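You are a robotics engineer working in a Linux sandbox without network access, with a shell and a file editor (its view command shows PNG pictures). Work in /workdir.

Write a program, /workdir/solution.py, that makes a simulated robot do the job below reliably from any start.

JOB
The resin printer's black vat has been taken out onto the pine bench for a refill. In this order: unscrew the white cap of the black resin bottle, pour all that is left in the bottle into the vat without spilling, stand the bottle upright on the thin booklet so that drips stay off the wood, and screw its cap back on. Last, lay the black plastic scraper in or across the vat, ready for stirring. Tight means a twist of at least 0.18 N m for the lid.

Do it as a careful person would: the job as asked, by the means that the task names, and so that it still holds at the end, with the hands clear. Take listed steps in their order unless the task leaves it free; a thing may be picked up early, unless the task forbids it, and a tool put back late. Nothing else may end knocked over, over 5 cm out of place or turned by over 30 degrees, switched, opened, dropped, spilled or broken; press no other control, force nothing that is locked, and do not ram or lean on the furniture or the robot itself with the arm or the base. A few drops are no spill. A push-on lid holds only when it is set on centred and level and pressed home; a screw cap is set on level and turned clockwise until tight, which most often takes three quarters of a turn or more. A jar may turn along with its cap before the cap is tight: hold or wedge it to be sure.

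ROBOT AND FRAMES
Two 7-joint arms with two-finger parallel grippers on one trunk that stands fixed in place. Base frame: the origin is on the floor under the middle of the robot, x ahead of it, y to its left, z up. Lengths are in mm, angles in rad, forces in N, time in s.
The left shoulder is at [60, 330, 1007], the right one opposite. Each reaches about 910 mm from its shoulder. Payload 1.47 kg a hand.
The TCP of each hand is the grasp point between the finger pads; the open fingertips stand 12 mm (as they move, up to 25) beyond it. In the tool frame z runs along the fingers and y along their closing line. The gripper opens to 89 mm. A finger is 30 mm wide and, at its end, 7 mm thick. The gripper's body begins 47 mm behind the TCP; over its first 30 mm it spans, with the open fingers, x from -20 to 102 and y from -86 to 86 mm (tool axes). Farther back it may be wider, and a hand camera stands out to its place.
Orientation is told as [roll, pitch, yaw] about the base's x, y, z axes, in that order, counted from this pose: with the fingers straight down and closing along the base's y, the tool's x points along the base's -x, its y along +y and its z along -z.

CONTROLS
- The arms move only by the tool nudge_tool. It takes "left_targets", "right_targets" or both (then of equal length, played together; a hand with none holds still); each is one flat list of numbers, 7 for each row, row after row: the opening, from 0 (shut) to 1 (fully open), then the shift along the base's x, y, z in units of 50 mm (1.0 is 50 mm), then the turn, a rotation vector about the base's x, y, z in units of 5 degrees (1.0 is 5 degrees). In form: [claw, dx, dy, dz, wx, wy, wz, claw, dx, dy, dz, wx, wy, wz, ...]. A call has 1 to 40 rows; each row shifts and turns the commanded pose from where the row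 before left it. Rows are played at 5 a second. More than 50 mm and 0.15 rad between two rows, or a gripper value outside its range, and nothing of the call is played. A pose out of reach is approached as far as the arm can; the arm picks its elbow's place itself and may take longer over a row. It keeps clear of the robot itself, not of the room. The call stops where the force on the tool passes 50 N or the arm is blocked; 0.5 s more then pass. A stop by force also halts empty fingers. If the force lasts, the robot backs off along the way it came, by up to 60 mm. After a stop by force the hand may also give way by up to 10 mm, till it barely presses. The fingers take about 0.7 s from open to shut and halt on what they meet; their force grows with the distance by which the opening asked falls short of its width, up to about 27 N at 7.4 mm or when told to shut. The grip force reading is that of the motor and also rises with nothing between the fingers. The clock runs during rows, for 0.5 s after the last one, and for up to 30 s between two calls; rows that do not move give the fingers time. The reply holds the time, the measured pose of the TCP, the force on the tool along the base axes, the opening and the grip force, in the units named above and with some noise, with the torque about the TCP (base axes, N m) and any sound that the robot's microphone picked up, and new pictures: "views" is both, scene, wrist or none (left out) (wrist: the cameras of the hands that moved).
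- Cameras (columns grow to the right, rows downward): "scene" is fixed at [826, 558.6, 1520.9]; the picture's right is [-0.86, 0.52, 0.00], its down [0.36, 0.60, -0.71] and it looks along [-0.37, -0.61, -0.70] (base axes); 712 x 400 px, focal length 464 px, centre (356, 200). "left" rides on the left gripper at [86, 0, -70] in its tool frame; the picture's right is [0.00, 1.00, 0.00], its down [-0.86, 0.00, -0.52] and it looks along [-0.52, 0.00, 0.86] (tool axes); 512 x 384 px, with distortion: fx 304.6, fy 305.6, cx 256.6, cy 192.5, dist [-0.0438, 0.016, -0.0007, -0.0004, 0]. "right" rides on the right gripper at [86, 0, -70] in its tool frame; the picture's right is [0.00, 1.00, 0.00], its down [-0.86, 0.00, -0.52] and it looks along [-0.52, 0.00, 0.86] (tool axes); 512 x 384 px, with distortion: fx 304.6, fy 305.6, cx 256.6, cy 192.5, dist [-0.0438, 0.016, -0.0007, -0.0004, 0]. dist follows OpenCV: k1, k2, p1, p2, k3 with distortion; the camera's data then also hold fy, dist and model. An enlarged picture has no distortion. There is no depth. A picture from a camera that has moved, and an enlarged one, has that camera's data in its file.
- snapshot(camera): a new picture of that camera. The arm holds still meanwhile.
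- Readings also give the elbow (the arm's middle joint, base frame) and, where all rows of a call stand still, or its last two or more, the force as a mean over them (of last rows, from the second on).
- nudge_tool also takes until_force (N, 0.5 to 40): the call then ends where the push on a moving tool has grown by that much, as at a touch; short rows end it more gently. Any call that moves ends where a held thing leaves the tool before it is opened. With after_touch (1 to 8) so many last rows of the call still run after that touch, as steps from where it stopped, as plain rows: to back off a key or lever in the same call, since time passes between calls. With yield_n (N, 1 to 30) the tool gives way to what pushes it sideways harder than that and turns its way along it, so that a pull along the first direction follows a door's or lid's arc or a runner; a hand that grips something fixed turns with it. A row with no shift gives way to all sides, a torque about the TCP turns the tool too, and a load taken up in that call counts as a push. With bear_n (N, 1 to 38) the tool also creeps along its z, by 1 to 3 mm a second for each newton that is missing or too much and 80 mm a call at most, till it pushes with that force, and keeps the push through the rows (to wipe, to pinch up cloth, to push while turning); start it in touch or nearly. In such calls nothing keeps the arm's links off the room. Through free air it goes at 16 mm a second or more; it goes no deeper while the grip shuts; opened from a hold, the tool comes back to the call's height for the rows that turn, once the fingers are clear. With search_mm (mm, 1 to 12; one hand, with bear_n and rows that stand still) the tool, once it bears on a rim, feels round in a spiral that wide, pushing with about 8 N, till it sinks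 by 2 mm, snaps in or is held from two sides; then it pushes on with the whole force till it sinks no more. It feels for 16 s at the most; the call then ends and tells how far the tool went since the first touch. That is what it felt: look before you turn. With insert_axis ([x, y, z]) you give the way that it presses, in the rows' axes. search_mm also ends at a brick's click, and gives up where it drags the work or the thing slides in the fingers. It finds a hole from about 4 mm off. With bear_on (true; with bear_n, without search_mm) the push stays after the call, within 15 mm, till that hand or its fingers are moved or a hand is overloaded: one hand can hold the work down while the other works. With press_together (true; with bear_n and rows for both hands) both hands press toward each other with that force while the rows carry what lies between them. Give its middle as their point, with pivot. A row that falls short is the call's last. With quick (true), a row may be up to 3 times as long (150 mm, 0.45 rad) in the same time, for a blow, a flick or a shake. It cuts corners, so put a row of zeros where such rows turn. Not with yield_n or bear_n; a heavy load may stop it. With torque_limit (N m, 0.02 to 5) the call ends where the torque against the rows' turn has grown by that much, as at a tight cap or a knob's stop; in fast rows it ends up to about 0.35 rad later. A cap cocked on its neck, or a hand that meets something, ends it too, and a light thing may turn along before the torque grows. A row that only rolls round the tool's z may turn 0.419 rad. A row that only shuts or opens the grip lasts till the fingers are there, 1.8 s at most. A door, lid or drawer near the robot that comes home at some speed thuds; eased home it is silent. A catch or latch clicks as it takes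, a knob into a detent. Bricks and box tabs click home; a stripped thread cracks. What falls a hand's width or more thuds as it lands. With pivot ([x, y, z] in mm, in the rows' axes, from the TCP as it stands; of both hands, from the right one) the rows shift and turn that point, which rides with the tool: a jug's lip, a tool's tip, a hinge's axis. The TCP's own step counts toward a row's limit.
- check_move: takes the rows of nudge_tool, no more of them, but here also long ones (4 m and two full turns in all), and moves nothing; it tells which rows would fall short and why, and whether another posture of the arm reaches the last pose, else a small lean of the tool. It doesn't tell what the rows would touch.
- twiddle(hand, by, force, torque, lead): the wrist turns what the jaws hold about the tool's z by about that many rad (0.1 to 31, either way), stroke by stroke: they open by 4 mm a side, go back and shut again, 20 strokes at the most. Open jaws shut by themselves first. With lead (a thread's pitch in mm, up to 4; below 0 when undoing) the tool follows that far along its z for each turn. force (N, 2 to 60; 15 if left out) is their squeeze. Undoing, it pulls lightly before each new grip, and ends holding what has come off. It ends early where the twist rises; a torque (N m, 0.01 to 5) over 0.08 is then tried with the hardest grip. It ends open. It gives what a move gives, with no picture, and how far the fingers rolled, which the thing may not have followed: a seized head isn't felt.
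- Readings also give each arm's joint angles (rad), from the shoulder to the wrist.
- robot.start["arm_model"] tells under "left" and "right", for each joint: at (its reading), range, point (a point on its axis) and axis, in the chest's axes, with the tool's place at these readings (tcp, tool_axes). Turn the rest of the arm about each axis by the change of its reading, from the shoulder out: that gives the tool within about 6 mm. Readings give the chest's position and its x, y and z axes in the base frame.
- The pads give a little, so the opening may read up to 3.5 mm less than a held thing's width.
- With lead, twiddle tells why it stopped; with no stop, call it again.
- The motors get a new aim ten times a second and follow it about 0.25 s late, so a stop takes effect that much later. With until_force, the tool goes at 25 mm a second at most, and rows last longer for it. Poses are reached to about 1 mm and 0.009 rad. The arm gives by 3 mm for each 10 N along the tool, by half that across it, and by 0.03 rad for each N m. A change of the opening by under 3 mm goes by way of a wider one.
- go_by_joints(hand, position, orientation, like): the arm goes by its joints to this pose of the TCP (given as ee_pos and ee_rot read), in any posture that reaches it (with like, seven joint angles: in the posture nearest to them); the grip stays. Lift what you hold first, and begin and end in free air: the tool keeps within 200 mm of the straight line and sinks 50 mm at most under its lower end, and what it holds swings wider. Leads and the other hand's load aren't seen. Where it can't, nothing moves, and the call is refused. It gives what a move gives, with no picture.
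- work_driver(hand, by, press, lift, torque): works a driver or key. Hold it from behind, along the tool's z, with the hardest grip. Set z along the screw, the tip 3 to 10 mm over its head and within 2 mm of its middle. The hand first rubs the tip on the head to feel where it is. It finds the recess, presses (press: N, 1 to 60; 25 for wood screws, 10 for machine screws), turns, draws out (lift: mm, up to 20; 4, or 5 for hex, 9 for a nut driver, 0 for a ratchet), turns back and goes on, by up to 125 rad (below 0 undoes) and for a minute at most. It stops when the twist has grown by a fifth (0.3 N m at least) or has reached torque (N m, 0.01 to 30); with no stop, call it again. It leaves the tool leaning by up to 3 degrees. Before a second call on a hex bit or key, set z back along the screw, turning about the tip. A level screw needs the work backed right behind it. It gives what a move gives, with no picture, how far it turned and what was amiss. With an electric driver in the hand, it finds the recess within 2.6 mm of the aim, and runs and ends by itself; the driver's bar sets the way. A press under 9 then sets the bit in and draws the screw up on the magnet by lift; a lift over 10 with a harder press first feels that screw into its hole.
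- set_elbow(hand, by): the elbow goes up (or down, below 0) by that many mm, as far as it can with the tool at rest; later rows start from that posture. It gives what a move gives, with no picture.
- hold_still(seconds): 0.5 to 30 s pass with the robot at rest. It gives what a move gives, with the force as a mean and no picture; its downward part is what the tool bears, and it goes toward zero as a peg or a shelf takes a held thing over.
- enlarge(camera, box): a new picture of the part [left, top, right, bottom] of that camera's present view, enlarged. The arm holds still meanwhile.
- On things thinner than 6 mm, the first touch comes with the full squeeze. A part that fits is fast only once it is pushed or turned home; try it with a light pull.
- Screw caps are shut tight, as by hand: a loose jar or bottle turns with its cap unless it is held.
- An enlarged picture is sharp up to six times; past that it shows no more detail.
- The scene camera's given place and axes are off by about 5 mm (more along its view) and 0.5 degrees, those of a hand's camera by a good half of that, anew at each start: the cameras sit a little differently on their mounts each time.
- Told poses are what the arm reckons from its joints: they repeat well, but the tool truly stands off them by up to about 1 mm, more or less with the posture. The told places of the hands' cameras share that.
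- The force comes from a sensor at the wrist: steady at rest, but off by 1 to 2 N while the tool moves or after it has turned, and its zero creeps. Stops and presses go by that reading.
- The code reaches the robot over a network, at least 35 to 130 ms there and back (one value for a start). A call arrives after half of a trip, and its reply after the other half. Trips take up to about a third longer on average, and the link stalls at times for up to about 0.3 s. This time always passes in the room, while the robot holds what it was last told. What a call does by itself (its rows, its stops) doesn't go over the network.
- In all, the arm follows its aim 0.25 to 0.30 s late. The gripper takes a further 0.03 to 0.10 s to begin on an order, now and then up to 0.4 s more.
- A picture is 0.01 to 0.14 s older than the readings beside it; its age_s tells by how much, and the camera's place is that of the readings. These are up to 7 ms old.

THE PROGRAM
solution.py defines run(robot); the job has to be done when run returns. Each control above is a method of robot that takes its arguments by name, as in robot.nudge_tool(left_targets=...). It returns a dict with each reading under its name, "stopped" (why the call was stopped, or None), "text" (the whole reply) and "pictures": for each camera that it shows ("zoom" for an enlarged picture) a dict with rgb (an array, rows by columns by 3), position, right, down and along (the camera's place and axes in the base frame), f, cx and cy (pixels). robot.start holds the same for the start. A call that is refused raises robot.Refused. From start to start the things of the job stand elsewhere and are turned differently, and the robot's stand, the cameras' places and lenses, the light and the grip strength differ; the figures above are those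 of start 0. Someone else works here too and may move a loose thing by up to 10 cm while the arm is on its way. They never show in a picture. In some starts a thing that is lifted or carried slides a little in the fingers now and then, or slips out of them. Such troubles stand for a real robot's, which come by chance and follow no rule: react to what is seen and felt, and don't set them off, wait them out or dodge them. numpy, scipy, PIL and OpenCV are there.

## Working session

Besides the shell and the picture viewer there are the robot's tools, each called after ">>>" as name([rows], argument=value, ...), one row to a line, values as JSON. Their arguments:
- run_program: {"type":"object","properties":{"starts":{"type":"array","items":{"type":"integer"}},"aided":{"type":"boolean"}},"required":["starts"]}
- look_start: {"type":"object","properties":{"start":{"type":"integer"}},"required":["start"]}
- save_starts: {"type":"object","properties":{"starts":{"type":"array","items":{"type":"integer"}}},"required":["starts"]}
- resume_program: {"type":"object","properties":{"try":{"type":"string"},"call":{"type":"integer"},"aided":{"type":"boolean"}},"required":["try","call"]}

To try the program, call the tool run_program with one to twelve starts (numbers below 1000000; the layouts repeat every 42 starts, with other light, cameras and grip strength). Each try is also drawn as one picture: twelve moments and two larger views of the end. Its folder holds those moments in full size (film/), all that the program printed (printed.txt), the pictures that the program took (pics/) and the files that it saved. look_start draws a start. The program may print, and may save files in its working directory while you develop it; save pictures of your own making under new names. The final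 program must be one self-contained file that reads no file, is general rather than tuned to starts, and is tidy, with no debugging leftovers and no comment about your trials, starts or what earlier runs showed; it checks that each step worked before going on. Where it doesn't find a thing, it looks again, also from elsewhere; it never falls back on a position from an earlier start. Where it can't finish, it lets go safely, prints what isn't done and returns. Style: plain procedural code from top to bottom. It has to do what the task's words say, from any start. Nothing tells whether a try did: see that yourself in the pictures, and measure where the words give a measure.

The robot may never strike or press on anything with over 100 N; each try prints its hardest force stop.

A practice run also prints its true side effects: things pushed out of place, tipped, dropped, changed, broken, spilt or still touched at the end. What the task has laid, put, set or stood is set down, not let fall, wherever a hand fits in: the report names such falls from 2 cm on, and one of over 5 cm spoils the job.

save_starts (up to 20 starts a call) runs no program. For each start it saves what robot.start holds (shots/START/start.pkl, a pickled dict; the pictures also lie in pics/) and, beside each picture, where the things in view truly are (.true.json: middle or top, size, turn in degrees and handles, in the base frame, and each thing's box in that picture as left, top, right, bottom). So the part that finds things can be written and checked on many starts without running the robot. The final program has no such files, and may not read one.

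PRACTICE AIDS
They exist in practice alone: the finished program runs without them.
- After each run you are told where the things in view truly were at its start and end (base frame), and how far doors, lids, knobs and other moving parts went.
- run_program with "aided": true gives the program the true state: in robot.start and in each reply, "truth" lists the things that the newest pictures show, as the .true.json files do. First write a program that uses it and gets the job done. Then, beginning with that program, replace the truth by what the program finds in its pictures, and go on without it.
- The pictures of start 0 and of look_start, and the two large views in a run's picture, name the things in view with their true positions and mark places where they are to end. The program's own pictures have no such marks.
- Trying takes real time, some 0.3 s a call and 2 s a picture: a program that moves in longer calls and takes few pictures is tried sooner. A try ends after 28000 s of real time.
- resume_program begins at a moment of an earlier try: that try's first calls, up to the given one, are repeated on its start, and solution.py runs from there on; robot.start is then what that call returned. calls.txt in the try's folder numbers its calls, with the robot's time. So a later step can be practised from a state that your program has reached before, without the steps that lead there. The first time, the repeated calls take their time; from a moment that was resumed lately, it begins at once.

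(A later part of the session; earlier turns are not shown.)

>>> run_program(starts=[11,20,24,25,26,27,29], aided=true)

```text
start 11: the program ran to its end; ended at 533 s after 303 calls; force stops 0; side effects: none; picture: runs/026_start11/film.png
truly, at the start (base frame, mm): resin bottle middle [887.0, 159.0, 859.0], turned 102.0 degrees; resin vat middle [620.0, 50.0, 795.0], turned 90.0 degrees; booklet middle [645.0, -206.0, 782.0], turned 62.0 degrees; plastic scraper middle [900.0, -131.0, 786.0], turned 96.0 degrees
truly, at the end (base frame, mm): resin bottle middle [631.0, -205.0, 863.0], turned 41.0 degrees; resin vat middle [620.0, 50.0, 795.0], turned 90.0 degrees; booklet middle [642.0, -206.0, 782.0], turned 62.0 degrees; plastic scraper middle [619.0, 53.0, 793.0], turned -90.0 degrees; lid middle [631.0, -205.0, 938.0], turned 51.0 degrees; tile case front clasp middle [806.0, 493.0, 966.0], turned to -0.0 degrees (shut 0.0, open 60.0); plywood card middle [737.0, 372.0, 806.0], turned 1.0 degrees; plywood card middle [740.0, 373.0, 802.0], turned 1.0 degrees; plywood card middle [740.0, 373.0, 798.0], turned -1.0 degrees; wash and cure station door middle [951.0, 52.0, 1127.0], turned to 0.0 degrees (shut 0.0, open 110.0); plywood card middle [740.0, 374.0, 794.0], turned 0.0 degrees; wooden tile middle [762.0, 543.0, 938.0], turned -8.0 degrees; plywood card middle [737.0, 372.0, 790.0], turned -1.0 degrees; plywood card middle [738.0, 371.0, 786.0], turned 0.0 degrees; plywood card middle [740.0, 372.0, 782.0], turned 1.0 degrees
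truly, parts that move: tile case front clasp turns from 0 (shut) to 60 (open) degrees: -0 at the start, -0 to -0 on the way, -0 at the end; wash and cure station door turns from 0 (shut) to 110 (open) degrees: 0 at the start, 0 to 0 on the way, 0 at the end; wash and cure station power switch turns from -7 (shut) to 7 (open) degrees: -7 at the start, -7 to -7 on the way, -7 at the end; wash and cure station start button slides from 0 (shut) to 3 (open) mm: -0 at the start, -0 to -0 on the way, -0 at the end; wash and cure station mode dial turns from 0 (shut) to 70 (open) degrees: -0 at the start, -0 to -0 on the way, -0 at the end; resin printer print button slides from 0 (shut) to 3 (open) mm: -0 at the start, -0 to -0 on the way, -0 at the end
calls 303 time 532.4

start 20: the program ran to its end; ended at 390 s after 274 calls; force stops 0; side effects: resin bottle tipped; picture: runs/026_start20/film.png
truly, at the start (base frame, mm): resin bottle middle [719.0, 78.0, 859.0], turned -140.0 degrees; resin vat middle [570.0, 0.0, 795.0], turned 90.0 degrees; booklet middle [601.0, -268.0, 782.0], turned -99.0 degrees; plastic scraper middle [806.0, -146.0, 786.0], turned -21.0 degrees; pipe reducer middle [662.0, 672.0, 842.0], turned 0.0 degrees; wooden tile middle [719.0, 541.0, 938.0], turned -8.0 degrees; wooden tile middle [712.0, 493.0, 938.0], turned -8.0 degrees; clear offcut box lid middle [745.0, 525.0, 920.0], turned -4.0 degrees; clear tile case lid middle [765.0, 510.0, 973.0], turned -8.0 degrees; wood block middle [685.0, 555.0, 810.0], turned -6.0 degrees; wooden tile middle [768.0, 534.0, 938.0], turned -8.0 degrees; clear tile case middle [765.0, 510.0, 946.0], turned -8.0 degrees; wooden tile middle [762.0, 486.0, 938.0], turned -8.0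 degrees; wood block middle [685.0, 495.0, 817.0], turned -3.0 degrees; tile case front clasp middle [756.0, 443.0, 966.0], turned to -0.0 degrees (shut 0.0, open 60.0); clear offcut box middle [741.0, 525.0, 847.0], turned -4.0 degrees
truly, at the end (base frame, mm): resin bottle middle [610.0, 126.0, 837.0], turned -3.0 degrees; resin vat middle [570.0, 0.0, 795.0], turned 90.0 degrees; booklet middle [601.0, -268.0, 782.0], turned -99.0 degrees; plastic scraper middle [806.0, -146.0, 786.0], turned -21.0 degrees; tile case front clasp middle [756.0, 443.0, 966.0], turned to -0.0 degrees (shut 0.0, open 60.0); wooden tile middle [712.0, 493.0, 938.0], turned -8.0 degrees; lid middle [670.0, 198.0, 788.0], turned 143.0 degrees; plywood card middle [687.0, 322.0, 806.0], turned 1.0 degrees; plywood card middle [690.0, 323.0, 802.0], turned 1.0 degrees; wooden tile middle [762.0, 486.0, 938.0], turned -8.0 degrees; clear tile case lid middle [765.0, 510.0, 973.0], turned -8.0 degrees; plywood card middle [690.0, 323.0, 798.0], turned -1.0 degrees; plywood card middle [690.0, 324.0, 794.0], turned 0.0 degrees; plywood card middle [687.0, 322.0, 790.0], turned -1.0 degrees; plywood card middle [688.0, 321.0, 786.0], turned 0.0 degrees; plywood card middle [690.0, 322.0, 782.0], turned 1.0 degrees
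truly, parts that move: tile case front clasp turns from 0 (shut) to 60 (open) degrees: -0 at the start, -0 to -0 on the way, -0 at the end; wash and cure station door turns from 0 (shut) to 110 (open) degrees: 0 at the start, 0 to 0 on the way, 0 at the end; wash and cure station mode dial turns from 0 (shut) to 70 (open) degrees: -0 at the start, -0 to -0 on the way, -0 at the end; wash and cure station start button slides from 0 (shut) to 3 (open) mm: -0 at the start, -0 to -0 on the way, -0 at the end; wash and cure station power switch turns from -7 (shut) to 7 (open) degrees: -7 at the start, -7 to -7 on the way, -7 at the end; resin printer print button slides from 0 (shut) to 3 (open) mm: -0 at the start, -0 to -0 on the way, -0 at the end
pour: the bottle slipped in the right hand
pour: the bottle was not found
pour: the bottle was not found
pour: the bottle was not found
pour: the bottle was not found
Not done: pour the resin; stand the bottle on the booklet; screw the cap back on; lay the scraper in the vat; check the result
calls 274 time 389.9

start 24: the program ran to its end; ended at 853 s after 587 calls; force stops 0; side effects: none; picture: runs/026_start24/film.png
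truly, at the start (base frame, mm): resin bottle middle [711.0, 252.0, 859.0], turned 110.0 degrees; resin vat middle [690.0, -25.0, 795.0], turned 96.0 degrees; booklet middle [782.0, -209.0, 782.0], turned -119.0 degrees; plastic scraper middle [865.0, -1.0, 786.0], turned -125.0 degrees
truly, at the end (base frame, mm): resin bottle middle [713.0, 28.0, 863.0], turned 107.0 degrees; resin vat middle [690.0, -25.0, 795.0], turned 96.0 degrees; booklet middle [782.0, -209.0, 782.0], turned -119.0 degrees; plastic scraper middle [865.0, -1.0, 786.0], turned -125.0 degrees; lid middle [606.0, 222.0, 788.0], turned -43.0 degrees; tile case front clasp middle [806.0, 493.0, 966.0], turned to -0.0 degrees (shut 0.0, open 60.0); plywood card middle [737.0, 372.0, 806.0], turned 1.0 degrees; plywood card middle [740.0, 373.0, 802.0], turned 1.0 degrees; plywood card middle [740.0, 373.0, 798.0], turned -1.0 degrees; wash and cure station door middle [951.0, 52.0, 1127.0], turned to 0.0 degrees (shut 0.0, open 110.0); plywood card middle [740.0, 374.0, 794.0], turned 0.0 degrees; wooden tile middle [762.0, 543.0, 938.0], turned -8.0 degrees; plywood card middle [737.0, 372.0, 790.0], turned -1.0 degrees; plywood card middle [738.0, 371.0, 786.0], turned 0.0 degrees; plywood card middle [740.0, 372.0, 782.0], turned 1.0 degrees
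truly, parts that move: tile case front clasp turns from 0 (shut) to 60 (open) degrees: -0 at the start, -0 to -0 on the way, -0 at the end; wash and cure station door turns from 0 (shut) to 110 (open) degrees: 0 at the start, 0 to 0 on the way, 0 at the end; wash and cure station mode dial turns from 0 (shut) to 70 (open) degrees: -0 at the start, -0 to -0 on the way, -0 at the end; wash and cure station start button slides from 0 (shut) to 3 (open) mm: -0 at the start, -0 to -0 on the way, -0 at the end; wash and cure station power switch turns from -7 (shut) to 7 (open) degrees: -7 at the start, -7 to -7 on the way, -7 at the end; resin printer print button slides from 0 (shut) to 3 (open) mm: -0 at the start, -0 to -0 on the way, -0 at the end
park cap: the bottle slipped in the right hand
park cap: the bottle could not be gripped
park cap: the bottle could not be gripped
pour: the bottle could not be gripped
pour: the bottle could not be gripped
pour: the bottle could not be gripped
pour: the bottle could not be gripped
pour: the bottle could not be gripped
Not done: pour the resin; stand the bottle on the booklet; screw the cap back on; lay the scraper in the vat; check the result
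calls 587 time 852.9

start 25: the program ran to its end; ended at 655 s after 304 calls; force stops 0; side effects: none; picture: runs/026_start25/film.png
truly, at the start (base frame, mm): resin bottle middle [675.0, 232.0, 859.0], turned -14.0 degrees; resin vat middle [620.0, 50.0, 795.0], turned 90.0 degrees; booklet middle [723.0, -190.0, 782.0], turned -174.0 degrees; plastic scraper middle [825.0, 3.0, 786.0], turned -33.0 degrees; lid middle [675.0, 232.0, 933.0], turned -14.0 degrees
truly, at the end (base frame, mm): resin bottle middle [742.0, 117.0, 859.0], turned -25.0 degrees; resin vat middle [620.0, 50.0, 795.0], turned 90.0 degrees; booklet middle [723.0, -190.0, 782.0], turned -174.0 degrees; plastic scraper middle [825.0, 3.0, 786.0], turned -33.0 degrees; lid middle [629.0, 259.0, 788.0], turned 60.0 degrees; tile case front clasp middle [806.0, 493.0, 966.0], turned to -0.0 degrees (shut 0.0, open 60.0); plywood card middle [737.0, 372.0, 806.0], turned 1.0 degrees; plywood card middle [740.0, 373.0, 802.0], turned 1.0 degrees; plywood card middle [740.0, 373.0, 798.0], turned -1.0 degrees; wash and cure station door middle [951.0, 52.0, 1127.0], turned to 0.0 degrees (shut 0.0, open 110.0); plywood card middle [740.0, 374.0, 794.0], turned 0.0 degrees; wooden tile middle [762.0, 543.0, 938.0], turned -8.0 degrees; plywood card middle [737.0, 372.0, 790.0], turned -1.0 degrees; plywood card middle [738.0, 371.0, 786.0], turned 0.0 degrees; plywood card middle [740.0, 372.0, 782.0], turned 1.0 degrees
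truly, parts that move: tile case front clasp turns from 0 (shut) to 60 (open) degrees: -0 at the start, -0 to -0 on the way, -0 at the end; wash and cure station door turns from 0 (shut) to 110 (open) degrees: 0 at the start, 0 to 0 on the way, 0 at the end; wash and cure station mode dial turns from 0 (shut) to 70 (open) degrees: -0 at the start, -0 to -0 on the way, -0 at the end; wash and cure station start button slides from 0 (shut) to 3 (open) mm: -0 at the start, -0 to -0 on the way, -0 at the end; wash and cure station power switch turns from -7 (shut) to 7 (open) degrees: -7 at the start, -7 to -7 on the way, -7 at the end; resin printer print button slides from 0 (shut) to 3 (open) mm: -0 at the start, -0 to -0 on the way, -0 at the end
park cap: the cap slipped in the left hand
pour: the right hand met something over the vat
recover: the right hand met something over the vat
pour: the right hand met something over the vat
recover: the right hand met something over the vat
pour: the right hand met something over the vat
pour: the right hand met something over the vat
recover: the right hand met something over the vat
pour: the right hand met something over the vat
recover: the right hand met something over the vat
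Not done: pour the resin; stand the bottle on the booklet; screw the cap back on; lay the scraper in the vat; check the result
calls 304 time 655.3

start 26: the program ran to its end; ended at 290 s after 220 calls; force stops 0; side effects: resin bottle/cap on the floor; picture: runs/026_start26/film.png
truly, at the start (base frame, mm): resin bottle middle [813.0, 82.0, 859.0], turned -17.0 degrees; resin vat middle [620.0, 0.0, 795.0], turned 90.0 degrees; booklet middle [742.0, -250.0, 782.0], turned 81.0 degrees; plastic scraper middle [846.0, -84.0, 786.0], turned -84.0 degrees
truly, at the end (base frame, mm): resin bottle middle [706.0, 174.0, 859.0], turned -7.0 degrees; resin vat middle [620.0, 0.0, 795.0], turned 90.0 degrees; booklet middle [742.0, -250.0, 782.0], turned 81.0 degrees; plastic scraper middle [794.0, -76.0, 786.0], turned -119.0 degrees; tile case front clasp middle [806.0, 443.0, 966.0], turned to -0.0 degrees (shut 0.0, open 60.0); wooden tile middle [762.0, 493.0, 938.0], turned -8.0 degrees; plywood card middle [737.0, 322.0, 806.0], turned 1.0 degrees; plywood card middle [740.0, 323.0, 802.0], turned 1.0 degrees; plywood card middle [740.0, 323.0, 798.0], turned -1.0 degrees; plywood card middle [740.0, 324.0, 794.0], turned 0.0 degrees; plywood card middle [737.0, 322.0, 790.0], turned -1.0 degrees; wooden tile middle [812.0, 486.0, 938.0], turned -8.0 degrees; clear tile case lid middle [815.0, 510.0, 973.0], turned -8.0 degrees; plywood card middle [738.0, 321.0, 786.0], turned 0.0 degrees; plywood card middle [740.0, 322.0, 782.0], turned 1.0 degrees; clear tile case middle [815.0, 510.0, 946.0], turned -8.0 degrees
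truly, parts that move: wash and cure station door turns from 0 (shut) to 110 (open) degrees: 0 at the start, 0 to 0 on the way, 0 at the end; tile case front clasp turns from 0 (shut) to 60 (open) degrees: -0 at the start, -0 to -0 on the way, -0 at the end; wash and cure station power switch turns from -7 (shut) to 7 (open) degrees: -7 at the start, -7 to -7 on the way, -7 at the end; wash and cure station start button slides from 0 (shut) to 3 (open) mm: -0 at the start, -0 to -0 on the way, -0 at the end; wash and cure station mode dial turns from 0 (shut) to 70 (open) degrees: -0 at the start, -0 to -0 on the way, -0 at the end; resin printer print button slides from 0 (shut) to 3 (open) mm: -0 at the start, -0 to -0 on the way, -0 at the end
park cap: the cap slipped in the left hand
park cap: the cap was not found
park cap: the cap was not found
park cap: the cap was not found
park cap: the cap was not found
Not done: unscrew the cap; pour the resin; stand the bottle on the booklet; screw the cap back on; lay the scraper in the vat; check the result
calls 220 time 289.7

start 27: the program ran to its end; ended at 540 s after 335 calls; force stops 0; side effects: none; picture: runs/026_start27/film.png
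truly, at the start (base frame, mm): resin bottle middle [703.0, 95.0, 859.0], turned -106.0 degrees; resin vat middle [570.0, 0.0, 795.0], turned 90.0 degrees; booklet middle [715.0, -242.0, 782.0], turned 68.0 degrees; plastic scraper middle [726.0, -105.0, 786.0], turned 0.0 degrees; lid middle [703.0, 95.0, 933.0], turned -106.0 degrees
truly, at the end (base frame, mm): resin bottle middle [702.0, -236.0, 863.0], turned -153.0 degrees; resin vat middle [570.0, 0.0, 795.0], turned 90.0 degrees; booklet middle [710.0, -240.0, 782.0], turned 66.0 degrees; plastic scraper middle [569.0, 1.0, 793.0], turned 90.0 degrees; lid middle [702.0, -236.0, 938.0], turned -136.0 degrees; tile case front clasp middle [756.0, 443.0, 966.0], turned to -0.0 degrees (shut 0.0, open 60.0); wooden tile middle [712.0, 493.0, 938.0], turned -8.0 degrees; plywood card middle [687.0, 322.0, 806.0], turned 1.0 degrees; plywood card middle [690.0, 323.0, 802.0], turned 1.0 degrees; wooden tile middle [762.0, 486.0, 938.0], turned -8.0 degrees; clear tile case lid middle [765.0, 510.0, 973.0], turned -8.0 degrees; plywood card middle [690.0, 323.0, 798.0], turned -1.0 degrees; plywood card middle [690.0, 324.0, 794.0], turned 0.0 degrees; plywood card middle [687.0, 322.0, 790.0], turned -1.0 degrees; plywood card middle [688.0, 321.0, 786.0], turned 0.0 degrees; plywood card middle [690.0, 322.0, 782.0], turned 1.0 degrees
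truly, parts that move: wash and cure station door turns from 0 (shut) to 110 (open) degrees: 0 at the start, 0 to 0 on the way, 0 at the end; tile case front clasp turns from 0 (shut) to 60 (open) degrees: -0 at the start, -0 to -0 on the way, -0 at the end; wash and cure station mode dial turns from 0 (shut) to 70 (open) degrees: -0 at the start, -0 to -0 on the way, -0 at the end; wash and cure station start button slides from 0 (shut) to 3 (open) mm: -0 at the start, -0 to -0 on the way, -0 at the end; wash and cure station power switch turns from -7 (shut) to 7 (open) degrees: -7 at the start, -7 to -7 on the way, -7 at the end; resin printer print button slides from 0 (shut) to 3 (open) mm: -0 at the start, -0 to -0 on the way, -0 at the end
stand on booklet: the bottle slipped in the right hand
calls 335 time 539.6

start 29: the program ran to its end; ended at 481 s after 257 calls; force stops 0; side effects: none; picture: runs/026_start29/film.png
truly, at the start (base frame, mm): resin bottle middle [756.0, 179.0, 859.0], turned 2.0 degrees; resin vat middle [596.0, 33.0, 795.0], turned -86.0 degrees; booklet middle [783.0, -204.0, 782.0], turned -170.0 degrees; plastic scraper middle [776.0, -57.0, 786.0], turned 11.0 degrees
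truly, at the end (base frame, mm): resin bottle middle [776.0, -205.0, 863.0], turned -41.0 degrees; resin vat middle [596.0, 33.0, 795.0], turned -86.0 degrees; booklet middle [780.0, -204.0, 782.0], turned -171.0 degrees; plastic scraper middle [595.0, 33.0, 793.0], turned 95.0 degrees; lid middle [776.0, -205.0, 938.0], turned -32.0 degrees; tile case front clasp middle [756.0, 493.0, 966.0], turned to -0.0 degrees (shut 0.0, open 60.0); wash and cure station door middle [901.0, 52.0, 1127.0], turned to 0.0 degrees (shut 0.0, open 110.0); plywood card middle [687.0, 372.0, 806.0], turned 1.0 degrees; plywood card middle [690.0, 373.0, 802.0], turned 1.0 degrees; plywood card middle [690.0, 373.0, 798.0], turned -1.0 degrees; plywood card middle [687.0, 372.0, 790.0], turned -1.0 degrees; plywood card middle [688.0, 371.0, 786.0], turned 0.0 degrees; plywood card middle [690.0, 372.0, 782.0], turned 1.0 degrees; clear tile case middle [765.0, 560.0, 946.0], turned -8.0 degrees
truly, parts that move: wash and cure station door turns from 0 (shut) to 110 (open) degrees: 0 at the start, 0 to 0 on the way, 0 at the end; wash and cure station mode dial turns from 0 (shut) to 70 (open) degrees: -0 at the start, -0 to -0 on the way, -0 at the end; wash and cure station start button slides from 0 (shut) to 3 (open) mm: -0 at the start, -0 to -0 on the way, -0 at the end; wash and cure station power switch turns from -7 (shut) to 7 (open) degrees: -7 at the start, -7 to -7 on the way, -7 at the end; resin printer print button slides from 0 (shut) to 3 (open) mm: -0 at the start, -0 to -0 on the way, -0 at the end; tile case front clasp turns from 0 (shut) to 60 (open) degrees: -0 at the start, -0 to -0 on the way, -0 at the end
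calls 257 time 480.5
```

```bash
cd /workdir; ls; ls runs 2>/dev/null | tail -20; wc -l src/*.py; cat build.sh; cat ctx lg
```

```text
__pycache__
build.sh
common.py
ctx
dev
lg
pics
runs
shots
solution.py
src
start0
020_start28
021_start10
022_start10
023_start10
024_start10
024_start11
024_start17
024_start18
024_start19
024_start20
024_start21
024_start22
025_start10
026_start11
026_start20
026_start24
026_start25
026_start26
026_start27
026_start29
   97 src/a_base.py
  199 src/b_see.py
  321 src/c_arm.py
  164 src/d_look.py
  771 src/e_job.py
 1552 total
#!/bin/sh
# ./build.sh [extra dev files]  -> solution.py
cd /workdir; cat src/*.py "$@" > solution.py; python3 -m py_compile solution.py && wc -l solution.py
#!/bin/sh
# ./ctx RUN_startS pattern before after
f=/workdir/runs/$1/log.txt; n=$(grep -n "$2" $f | head -1 | cut -d: -f1)
sed -n "$((n-$3)),$((n+$4))p" $f | sed 's/ q\[[^]]*\]//; s/ T\[[^]]*\]//; s/  */ /g; s/, /,/g; s/ truetilt 0//; s/ nudg//; s/ (\(right\|left\) hand): the force on.*/ force/' | grep -v " snap \|< fit\|< search\|> look_at\|> still\|> locate" | cut -c1-130
#!/bin/sh
# ./lg RUN_startS from to  : compact log (T=1 keeps torques, A=1 keeps everything)
[ -z "$T" ] && TT='s/ T\[[^]]*\]//'
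[ -z "$A" ] && SK='plywood\| snap \|< search\|< fit\|> travel\|> look_at\|> still\|> locate' || SK='plywood'
sed -e "$TT" -e 's/ q\[[^]]*\]//; s/ truetilt 0//; s/  */ /g; s/, /,/g; s/stopped in row \([0-9]*\) ([a-z]* hand): the \([a-z]* [a-z]* [a-z]*\).*/STOP \1 \2/; s/ nudg//; s/\] t[0-9]* /] /' /workdir/runs/$1*/log.txt | awk -v a="$2" -v b="$3" '{ if (match($0,/^ ?\[[0-9]+\]/)) {s=$0; sub(/^ ?\[/,"",s); n=s+0} if (n>=a && n<=b) print }' | grep -v "$SK" | cut -c1-130
```

```bash
cd /workdir; cat src/a_base.py src/c_arm.py
```

```text
"""Refill a resin vat: uncap the bottle, pour, stand it on the booklet, recap it, lay the scraper in the vat.

Lengths are in mm and angles in degrees unless a name says otherwise. A pose is a 4 x 4 matrix.
A thing's frame has its origin under its middle and z up; the scraper's handle lies along its +x.
"""
import itertools

import cv2
import numpy as np
from scipy.spatial.transform import Rotation

BENCH = 780.0           # height of the bench top
VAT_FLOOR = 7.0         # floor of the vat, over the bench
CAP_SEAT = 145.0        # lower edge of the tight cap, over the bottle's foot
NECK_TOP = 157.5        # rim of the neck, over the bottle's foot
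CAP_WIDTH = 35.5        # opening that is read with the cap in the fingers
BOTTLE_WIDTH = 69.5     # and with the bottle's body in them
BOTTLE_HOLD = 88.0      # where the body is gripped, over the bottle's foot
HANDS = ("right", "left")
SIDE = {"left": 1, "right": -1}

STATE = {}              # the robot and its newest readings
CLAW = {}               # commanded opening of each gripper
MOUNT = {}              # correction of each hand camera's told pose
THINGS = {}             # pose of each thing as last seen or put
HELD = {}               # for a hand that holds something: its name and its pose in the tool frame


class Trouble(Exception):
    """A step did not work."""


# ---------------------------------------------------------------- geometry

def shift(x=0.0, y=0.0, z=0.0):
    pose = np.eye(4)
    pose[:3, 3] = x, y, z
    return pose


def turn(x=0.0, y=0.0, z=0.0):
    pose = np.eye(4)
    pose[:3, :3] = cv2.Rodrigues(np.radians([x, y, z]))[0]
    return pose


def inverse(pose):
    return np.linalg.inv(pose)


def placed(pose, points):
    return np.asarray(points) @ pose[:3, :3].T + pose[:3, 3]


def difference(start, end):
    """Shift and rotation vector, in base axes, that lead from one pose to another."""
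    return end[:3, 3] - start[:3, 3], Rotation.from_matrix(end[:3, :3] @ start[:3, :3].T).as_rotvec(degrees=True)


def stepped(pose, move, rotation):
    result = turn(*rotation) @ pose
    result[:3, 3] = pose[:3, 3] + move
    return result


def length(vector):
    return np.linalg.norm(vector, axis=-1)


def apart(one, other):
    """Level distance between two poses."""
    return length(one[:2, 3] - other[:2, 3])


def yaw_of(pose):
    return np.degrees(np.arctan2(pose[1, 0], pose[0, 0]))


def wrapped(angle):
    return (angle + 180) % 360 - 180


def rings(*profile):
    """Points of a round body, given as (radius, height) pairs."""
    angles = np.radians(np.arange(0, 360, 10))
    return np.array([(r * np.cos(a), r * np.sin(a), z) for r, z in profile for a in angles])


def block(*spans, step=1000):
    """Points of a box, given by its spans along x, y and z."""
    return np.array(list(itertools.product(*[np.linspace(a, b, int(abs(b - a) / step) + 2) for a, b in spans])))


def mirrored(points):
    return np.vstack([points, np.multiply(points, [1, -1, 1])])


# ---------------------------------------------------------------- the arms and the room they need

# Boxes (spans along x, y, z and a rounding radius) that stand for each thing. The bench's frame is at its near right
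# corner; its boxes are the machines at the back with their dial and door handle, the cards, the clear box and the
# next table.
BULK = {
    "bench": [((388, 800), (170, 950), (0, 620), 0), ((375, 400), (400, 444), (40, 90), 0),
              ((365, 400), (172, 196), (230, 370), 0), ((97, 275), (585, 705), (0, 29), 0),
              ((120, 370), (755, 940), (0, 200), 0), ((-50, 800), (-900, -170), (-700, 100), 0)],
    "vat": [((-100, -92), (-67, 67), (0, 30), 0), ((92, 100), (-67, 67), (0, 30), 0),
            ((-100, 100), (-67, -60), (0, 30), 0), ((-100, 100), (60, 67), (0, 30), 0),
            ((-100, 100), (-67, 67), (-20, -10), 0)],
    "booklet": [((-50, 50), (-65, 65), (0, 4), 0)],
    "scraper": [((-80, -40), (-45, 45), (0, 4), 0), ((-40, 7), (-30, 30), (0, 6), 0), ((7, 80), (-12, 12), (0, 12), 0)],
    "bottle": [((0, 0), (0, 0), (0, 125), 36), ((0, 0), (0, 0), (0, 164), 19)],
    "cap": [((0, 0), (0, 0), (0, 16), 18)],
}
SURFACE = {"bottle": rings((36, 0), (36, 30), (36, 110), (18, 160))[::3], "cap": CAP[::3],
           "scraper": mirrored([(x, w, 0) for x, w in zip(range(-80, 81, 20), (45, 38, 30, 23, 15, 12, 12, 12, 12))])}
GRIPPER_BODY = np.vstack([block((-26, 26), (-52, 52), (-90, -47), step=30), block((-58, -35), (-22, 22), (-120, -84)),
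                          block((-38, 38), (-52, 52), (-150, -110), step=45), block((72, 107), (-15, 15), (-102, -68))])
GRIPPER_BALLS = np.array([(0, 0, -80, 48), (0, 55, -65, 32), (0, -55, -65, 32), (0, 42, -5, 24), (0, -42, -5, 24),
                          (88, 0, -85, 28), (50, 0, -100, 30), (-42, 0, -100, 28), (0, 0, -125, 50),
                          (0, 0, -165, 42), (0, 0, -205, 42), (0, 0, -245, 42)], float)
CAMERA = shift(86, 0, -70) @ turn(y=-31.13) @ turn(z=90)
JOINT_STIFFNESS = np.array([700, 700, 700, 900, 700, 900, 500]) * 1000.0    # N mm per rad
STRETCH = 642.0         # farthest that the wrist is asked to go from the shoulder


def tool(hand):
    pose = shift(*STATE[hand + "_ee_pos"])
    pose[:3, :3] = Rotation.from_euler("xyz", STATE[hand + "_ee_rot"]).as_matrix()
    return pose @ turn(y=180)


def joints(hand):
    return np.array(STATE[hand + "_joint angles"], float)


def width(hand):
    return STATE[hand + "_gripper_width"]


def shoulder(hand):
    return np.add(STATE["arm_model"][hand]["point"][0], STATE["chest position"])


def pointing(heading, tilt):
    """Tool orientation: leaning from straight down toward a heading, with the camera on the far or upper side."""
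    return turn(z=heading) @ turn(y=-tilt) @ turn(x=180)


def heading_of(pose):
    return np.degrees(np.arctan2(pose[0, 1], -pose[1, 1]))


def bearing(hand, pose):
    x, y, _ = pose[:3, 3] - shoulder(hand)
    return np.degrees(np.arctan2(y, x))


def stretch(hand, pose):
    """Distance from shoulder to wrist that a tool pose needs."""
    x, y, z = placed(inverse(pose), shoulder(hand))
    return np.hypot(z + 247, np.hypot(x, y) - 76)


def fingertip(gap):
    """How far the fingertips stand beyond the TCP at an opening."""
    return np.interp(gap, [0, 36, 60, 75, 89], [25, 23.5, 20, 16.5, 12])


def finger_parts(gap):
    side = [block((-15, 15), (0, 8), (-42, 0), step=25), block((-10, 10), (5, 16), (-55, -18)),
            block((-10, 10), (15, 48), (-90, -62))]
    return [(part + [0, gap / 2, fingertip(gap)]) * [1, sign, 1] for part in side for sign in (1, -1)]


def chain(hand, angles):
    """Tool pose, joint points and joint axes at these joint angles."""
    model = STATE["arm_model"][hand]
    rotation, offset, points, axes = np.eye(3), np.array(STATE["chest position"], float), [], []
    for point, axis, change in zip(np.array(model["point"]), np.array(model["axis"]), angles - model["at"]):
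        points.append(rotation @ point + offset)
        axes.append(rotation @ axis)
        rotation = rotation @ cv2.Rodrigues(axis * change)[0]
        offset = points[-1] - rotation @ point
    pose = shift(*(rotation @ model["tcp"] + offset))
    pose[:3, :3] = rotation @ np.transpose(model["tool_axes"])
    return pose, np.array(points), np.array(axes)


def jacobian(pose, points, axes):
    return np.vstack([np.cross(axes, pose[:3, 3] - points).T, axes.T])


def solve(hand, goal, angles, rounds=25):
    """Joint angles for a tool pose, found from a first guess, and whether they reach it."""
    low, high = np.transpose(STATE["arm_model"][hand]["range"])
    scale = np.repeat([1 / 300, 1], 3)
    for _ in range(rounds):
        links = chain(hand, angles)
        move, rotation = difference(links[0], goal)
        error = np.r_[move, np.radians(rotation)] * scale
        if length(error) < 0.003:
            return angles, True
        slopes = jacobian(*links) * scale[:, None]
        step = slopes.T @ np.linalg.solve(slopes @ slopes.T + 0.002 * np.eye(6), error)
        angles = np.clip(angles + step * min(1, 0.4 / abs(step).max()), low + 0.1, high - 0.1)
    return angles, False


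def arm_balls(hand, angles):
    """Balls (x, y, z, radius) that enclose forearm, wrist and gripper, in that order."""
    pose, points, axes = chain(hand, angles)
    forearm = axes[4] * np.sign(axes[4] @ (points[4] - points[3]))
    arm = [(*(points[5] - back * forearm - aside * axes[5]), radius) for back, aside, radius in
           ((345, 0, 52), (290, 0, 50), (235, 0, 50), (180, 0, 50), (120, 25, 48), (60, 45, 45), (0, 45, 50), (0, 0, 52))]
    return np.vstack([arm, np.column_stack([placed(pose, GRIPPER_BALLS[:, :3]), GRIPPER_BALLS[:, 3]])[::-1]])


def distance_to(things, points, level=False):
    """Distance from each point to the nearest of these things; if level, as seen from above."""
    nearest = np.full(len(points), 999.0)
    for name, pose in things.items():
        local = placed(inverse(pose), points)
        for *spans, radius in BULK[name]:
            low, high = np.transpose(spans)
            out = np.maximum(np.maximum(low - local, local - high), 0)
            nearest = np.minimum(nearest, np.hypot(np.maximum(length(out[:, :2]) - radius, 0), out[:, 2] * (not level)))
    return nearest


def without(things, *names):
    return {name: pose for name, pose in things.items() if name not in names}


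def other(hand):
    return "left" if hand == "right" else "right"


def gripper_room(pose, gap, things):
    return distance_to(things, placed(pose, np.vstack([GRIPPER_BODY, *finger_parts(gap)]))).min()


def arm_room(hand, angles, things):
    """Free space round forearm and wrist, less a margin for the elbow's own choice."""
    balls = arm_balls(hand, angles)[:11]
    return (np.minimum(distance_to(things, balls[:, :3]), balls[:, 2] - BENCH) - balls[:, 3]).min() - 10


def room_between_arms(hand, angles):
    mine, theirs = arm_balls(hand, angles), arm_balls(other(hand), joints(other(hand)))
    return (length(mine[:, None, :3] - theirs[:, :3]) - mine[:, None, 3] - theirs[:, 3]).min()


def posture(hand, pose, gap, things, margin=5):
    """Joint angles with which a hand reaches a pose from above without touching these things, or None."""
    toward = bearing(hand, pose)
    aside = wrapped(heading_of(pose) - toward)
    if abs(aside) > 125 or stretch(hand, pose) > STRETCH + 5 - margin or gripper_room(pose, gap, things) < margin:
        return None
    guess = np.array([-SIDE[hand] * np.radians(toward), 0.6, 0, 1.5, 0, 0.9, SIDE[hand] * np.radians(aside)])
    angles, reached = solve(hand, pose, guess)
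    return angles if reached and arm_room(hand, angles, things) > margin else None


def on_bench(pose, margin):
    x, y, _ = pose[:3, 3] - THINGS["bench"][:3, 3]
    return min(x, y) >= margin


# ---------------------------------------------------------------- moving

def call(control, **arguments):
    reply = getattr(STATE["robot"], control)(**arguments)
    STATE.update(reply)
    return reply


def holding(hand, name):
    return hand in HELD and HELD[hand]["name"] == name


def follow_held():
    """Move the record of held things along with the hands, and notice when one has slipped."""
    for hand, held in list(HELD.items()):
        THINGS[held["name"]] = tool(hand) @ held["pose"]
        if abs(width(hand) - held["width"]) > 6:
            del HELD[hand]
            raise Trouble(f"the {held['name']} slipped in the {hand} hand")


def play(hand, poses, start=None, **options):
    """Take the tool through poses, one row each. A tool under load needs its commanded pose as the start."""
    rows = []
    for before, after in zip([tool(hand) if start is None else start, *poses], poses):
        move, rotation = difference(before, after)
        rows.append([CLAW[hand], *(move / 50), *(rotation / 5)])
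    stopped = None
    while rows and not stopped:
        stopped = call("nudge_tool", **{hand + "_targets": np.ravel(rows[:40]).tolist()}, **options)["stopped"]
        rows = rows[40:]
        follow_held()
    return stopped


def line(start, end, stride=25, swing=6):
    """Poses from one to another, at most stride mm and swing degrees apart."""
    move, rotation = difference(start, end)
    count = int(max(length(move) / stride, length(rotation) / swing)) + 1
    return [stepped(start, move * k / count, rotation * k / count) for k in range(1, count + 1)]


def route(corners, stride=25, swing=6):
    return [pose for start, end in zip(corners, corners[1:]) for pose in line(start, end, stride, swing)]


def guard(hand):
    """Options for a move that end it as soon as the hand's load meets something or is caught anew."""
    return {"until_force": 3.5} if hand in HELD else {}


def glide(hand, *corners, stride=25):
    """Move through free air along straight lines, and make sure of the arrival."""
    stopped = play(hand, route([tool(hand), *corners], stride) + [corners[-1]] * 2, **guard(hand))
    move, rotation = difference(tool(hand), corners[-1])
    if stopped or length(move) > 8 or length(rotation) > 4:
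        raise Trouble(f"the {hand} hand did not arrive ({stopped or 'out of reach'})")


def feel(hand, goal, force=3.0, stride=2):
    """Move slowly toward a pose and end at a touch. Tells whether there was one."""
    return bool(play(hand, line(tool(hand), goal, stride), until_force=force))


def claw(hand, gap):
    CLAW[hand] = min(gap / 89, 1.0)
    play(hand, [tool(hand)] * 3)


def raised(hand, pose, height, back=0):
    """A pose lifted to a height and drawn toward the shoulder, by at least as much as its reach needs."""
    inward = turn(z=bearing(hand, pose))[:3, 0] * -1
    pose = shift(*(inward * back + [0, 0, height - pose[2, 3]])) @ pose
    for _ in range(40):
        if stretch(hand, pose) > STRETCH + 1:
            pose = shift(*(inward * 3)) @ pose
    return pose


def room_along(hand, poses):
    """Free space round arm, gripper and load at each pose of a way."""
    things = without(THINGS, HELD[hand]["name"]) if hand in HELD else THINGS
    angles, rooms = joints(hand), []
    for pose in poses:
        angles = solve(hand, pose, angles, 4)[0]
        room = [gripper_room(pose, 89 * CLAW[hand], things), arm_room(hand, angles, things) + 5,
                room_between_arms(hand, angles)]
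        if hand in HELD:
            room.append(distance_to(things, placed(pose @ HELD[hand]["pose"], SURFACE[HELD[hand]["name"]])).min())
        rooms.append(min(room))
    return np.array(rooms)


def way_to(hand, goal):
    """The corners of the lowest way to a pose that is clear of everything. Close to its ends it may have less room."""
    start, ways = tool(hand), []
    level = max(start[2, 3], goal[2, 3])
    for lift, back in [(None, 0), *itertools.product((0, 15, 35, 70, 120, 180), (0, 70))]:
        over = [] if lift is None else [raised(hand, pose, level + lift, back) for pose in (start, goal)]
        poses = np.array([start] + route([start, *over, goal], 20, 10))
        rooms = room_along(hand, poses)
        wanted = np.minimum(*[rooms[end] - 1 + 0.2 * length(poses[:, :3, 3] - poses[end, :3, 3]) for end in (0, -1)])
        if rooms[1:].min() > 0 or rooms[0] <= 0:
            ways.append(((rooms - np.minimum(wanted, 14)).min(), [*over, goal]))
            if ways[-1][0] >= 0:
                break
    if not ways:
        raise Trouble(f"no clear way for the {hand} hand")
    return max(ways, key=lambda way: way[0])[1]


def travel(hand, goal):
    glide(hand, *way_to(hand, goal), stride=30)


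def change_posture(hand, pose, wrist_up):
    """High over the bench, go by the joints into the posture for side grips (wrist up) or for grips from above."""
    like = [-SIDE[hand] * np.radians(bearing(hand, pose)), 0, 0, 1.8, *((2.6, 0.9, -2.7) if wrist_up else (0, 0.7, 0))]
    orientation = Rotation.from_matrix((pose @ turn(y=180))[:3, :3]).as_euler("xyz")
    call("go_by_joints", hand=hand, position=pose[:3, 3].tolist(), orientation=orientation.tolist(),
         like=[float(angle) for angle in like])


def is_sideways(pose):
    return pose[2, 2] > -0.35


def vantage(hand, number=0):
    """Poses from which a hand's camera overlooks the bench. A hand rests at the first."""
    x, y, z, heading, tilt = ((560, 230, 1160, 15, 49), (620, 110, 1160, 58, 55),
                              (580, 40, 1160, 15, 45), (700, 250, 1120, 25, 38))[number]
    return shift(x, y * SIDE[hand], z) @ pointing(-heading * SIDE[hand], tilt)


def side_ready():
    return shift(560, -220, 1130) @ pointing(28, 80)


def go_home(hand):
    """Bring an empty hand to its resting pose, in its usual posture."""
    if is_sideways(tool(hand)):
        travel(hand, side_ready())
    elif length(difference(tool(hand), vantage(hand))[0]) > 10:
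        travel(hand, vantage(hand))
    else:
        return
    change_posture(hand, vantage(hand), False)
```

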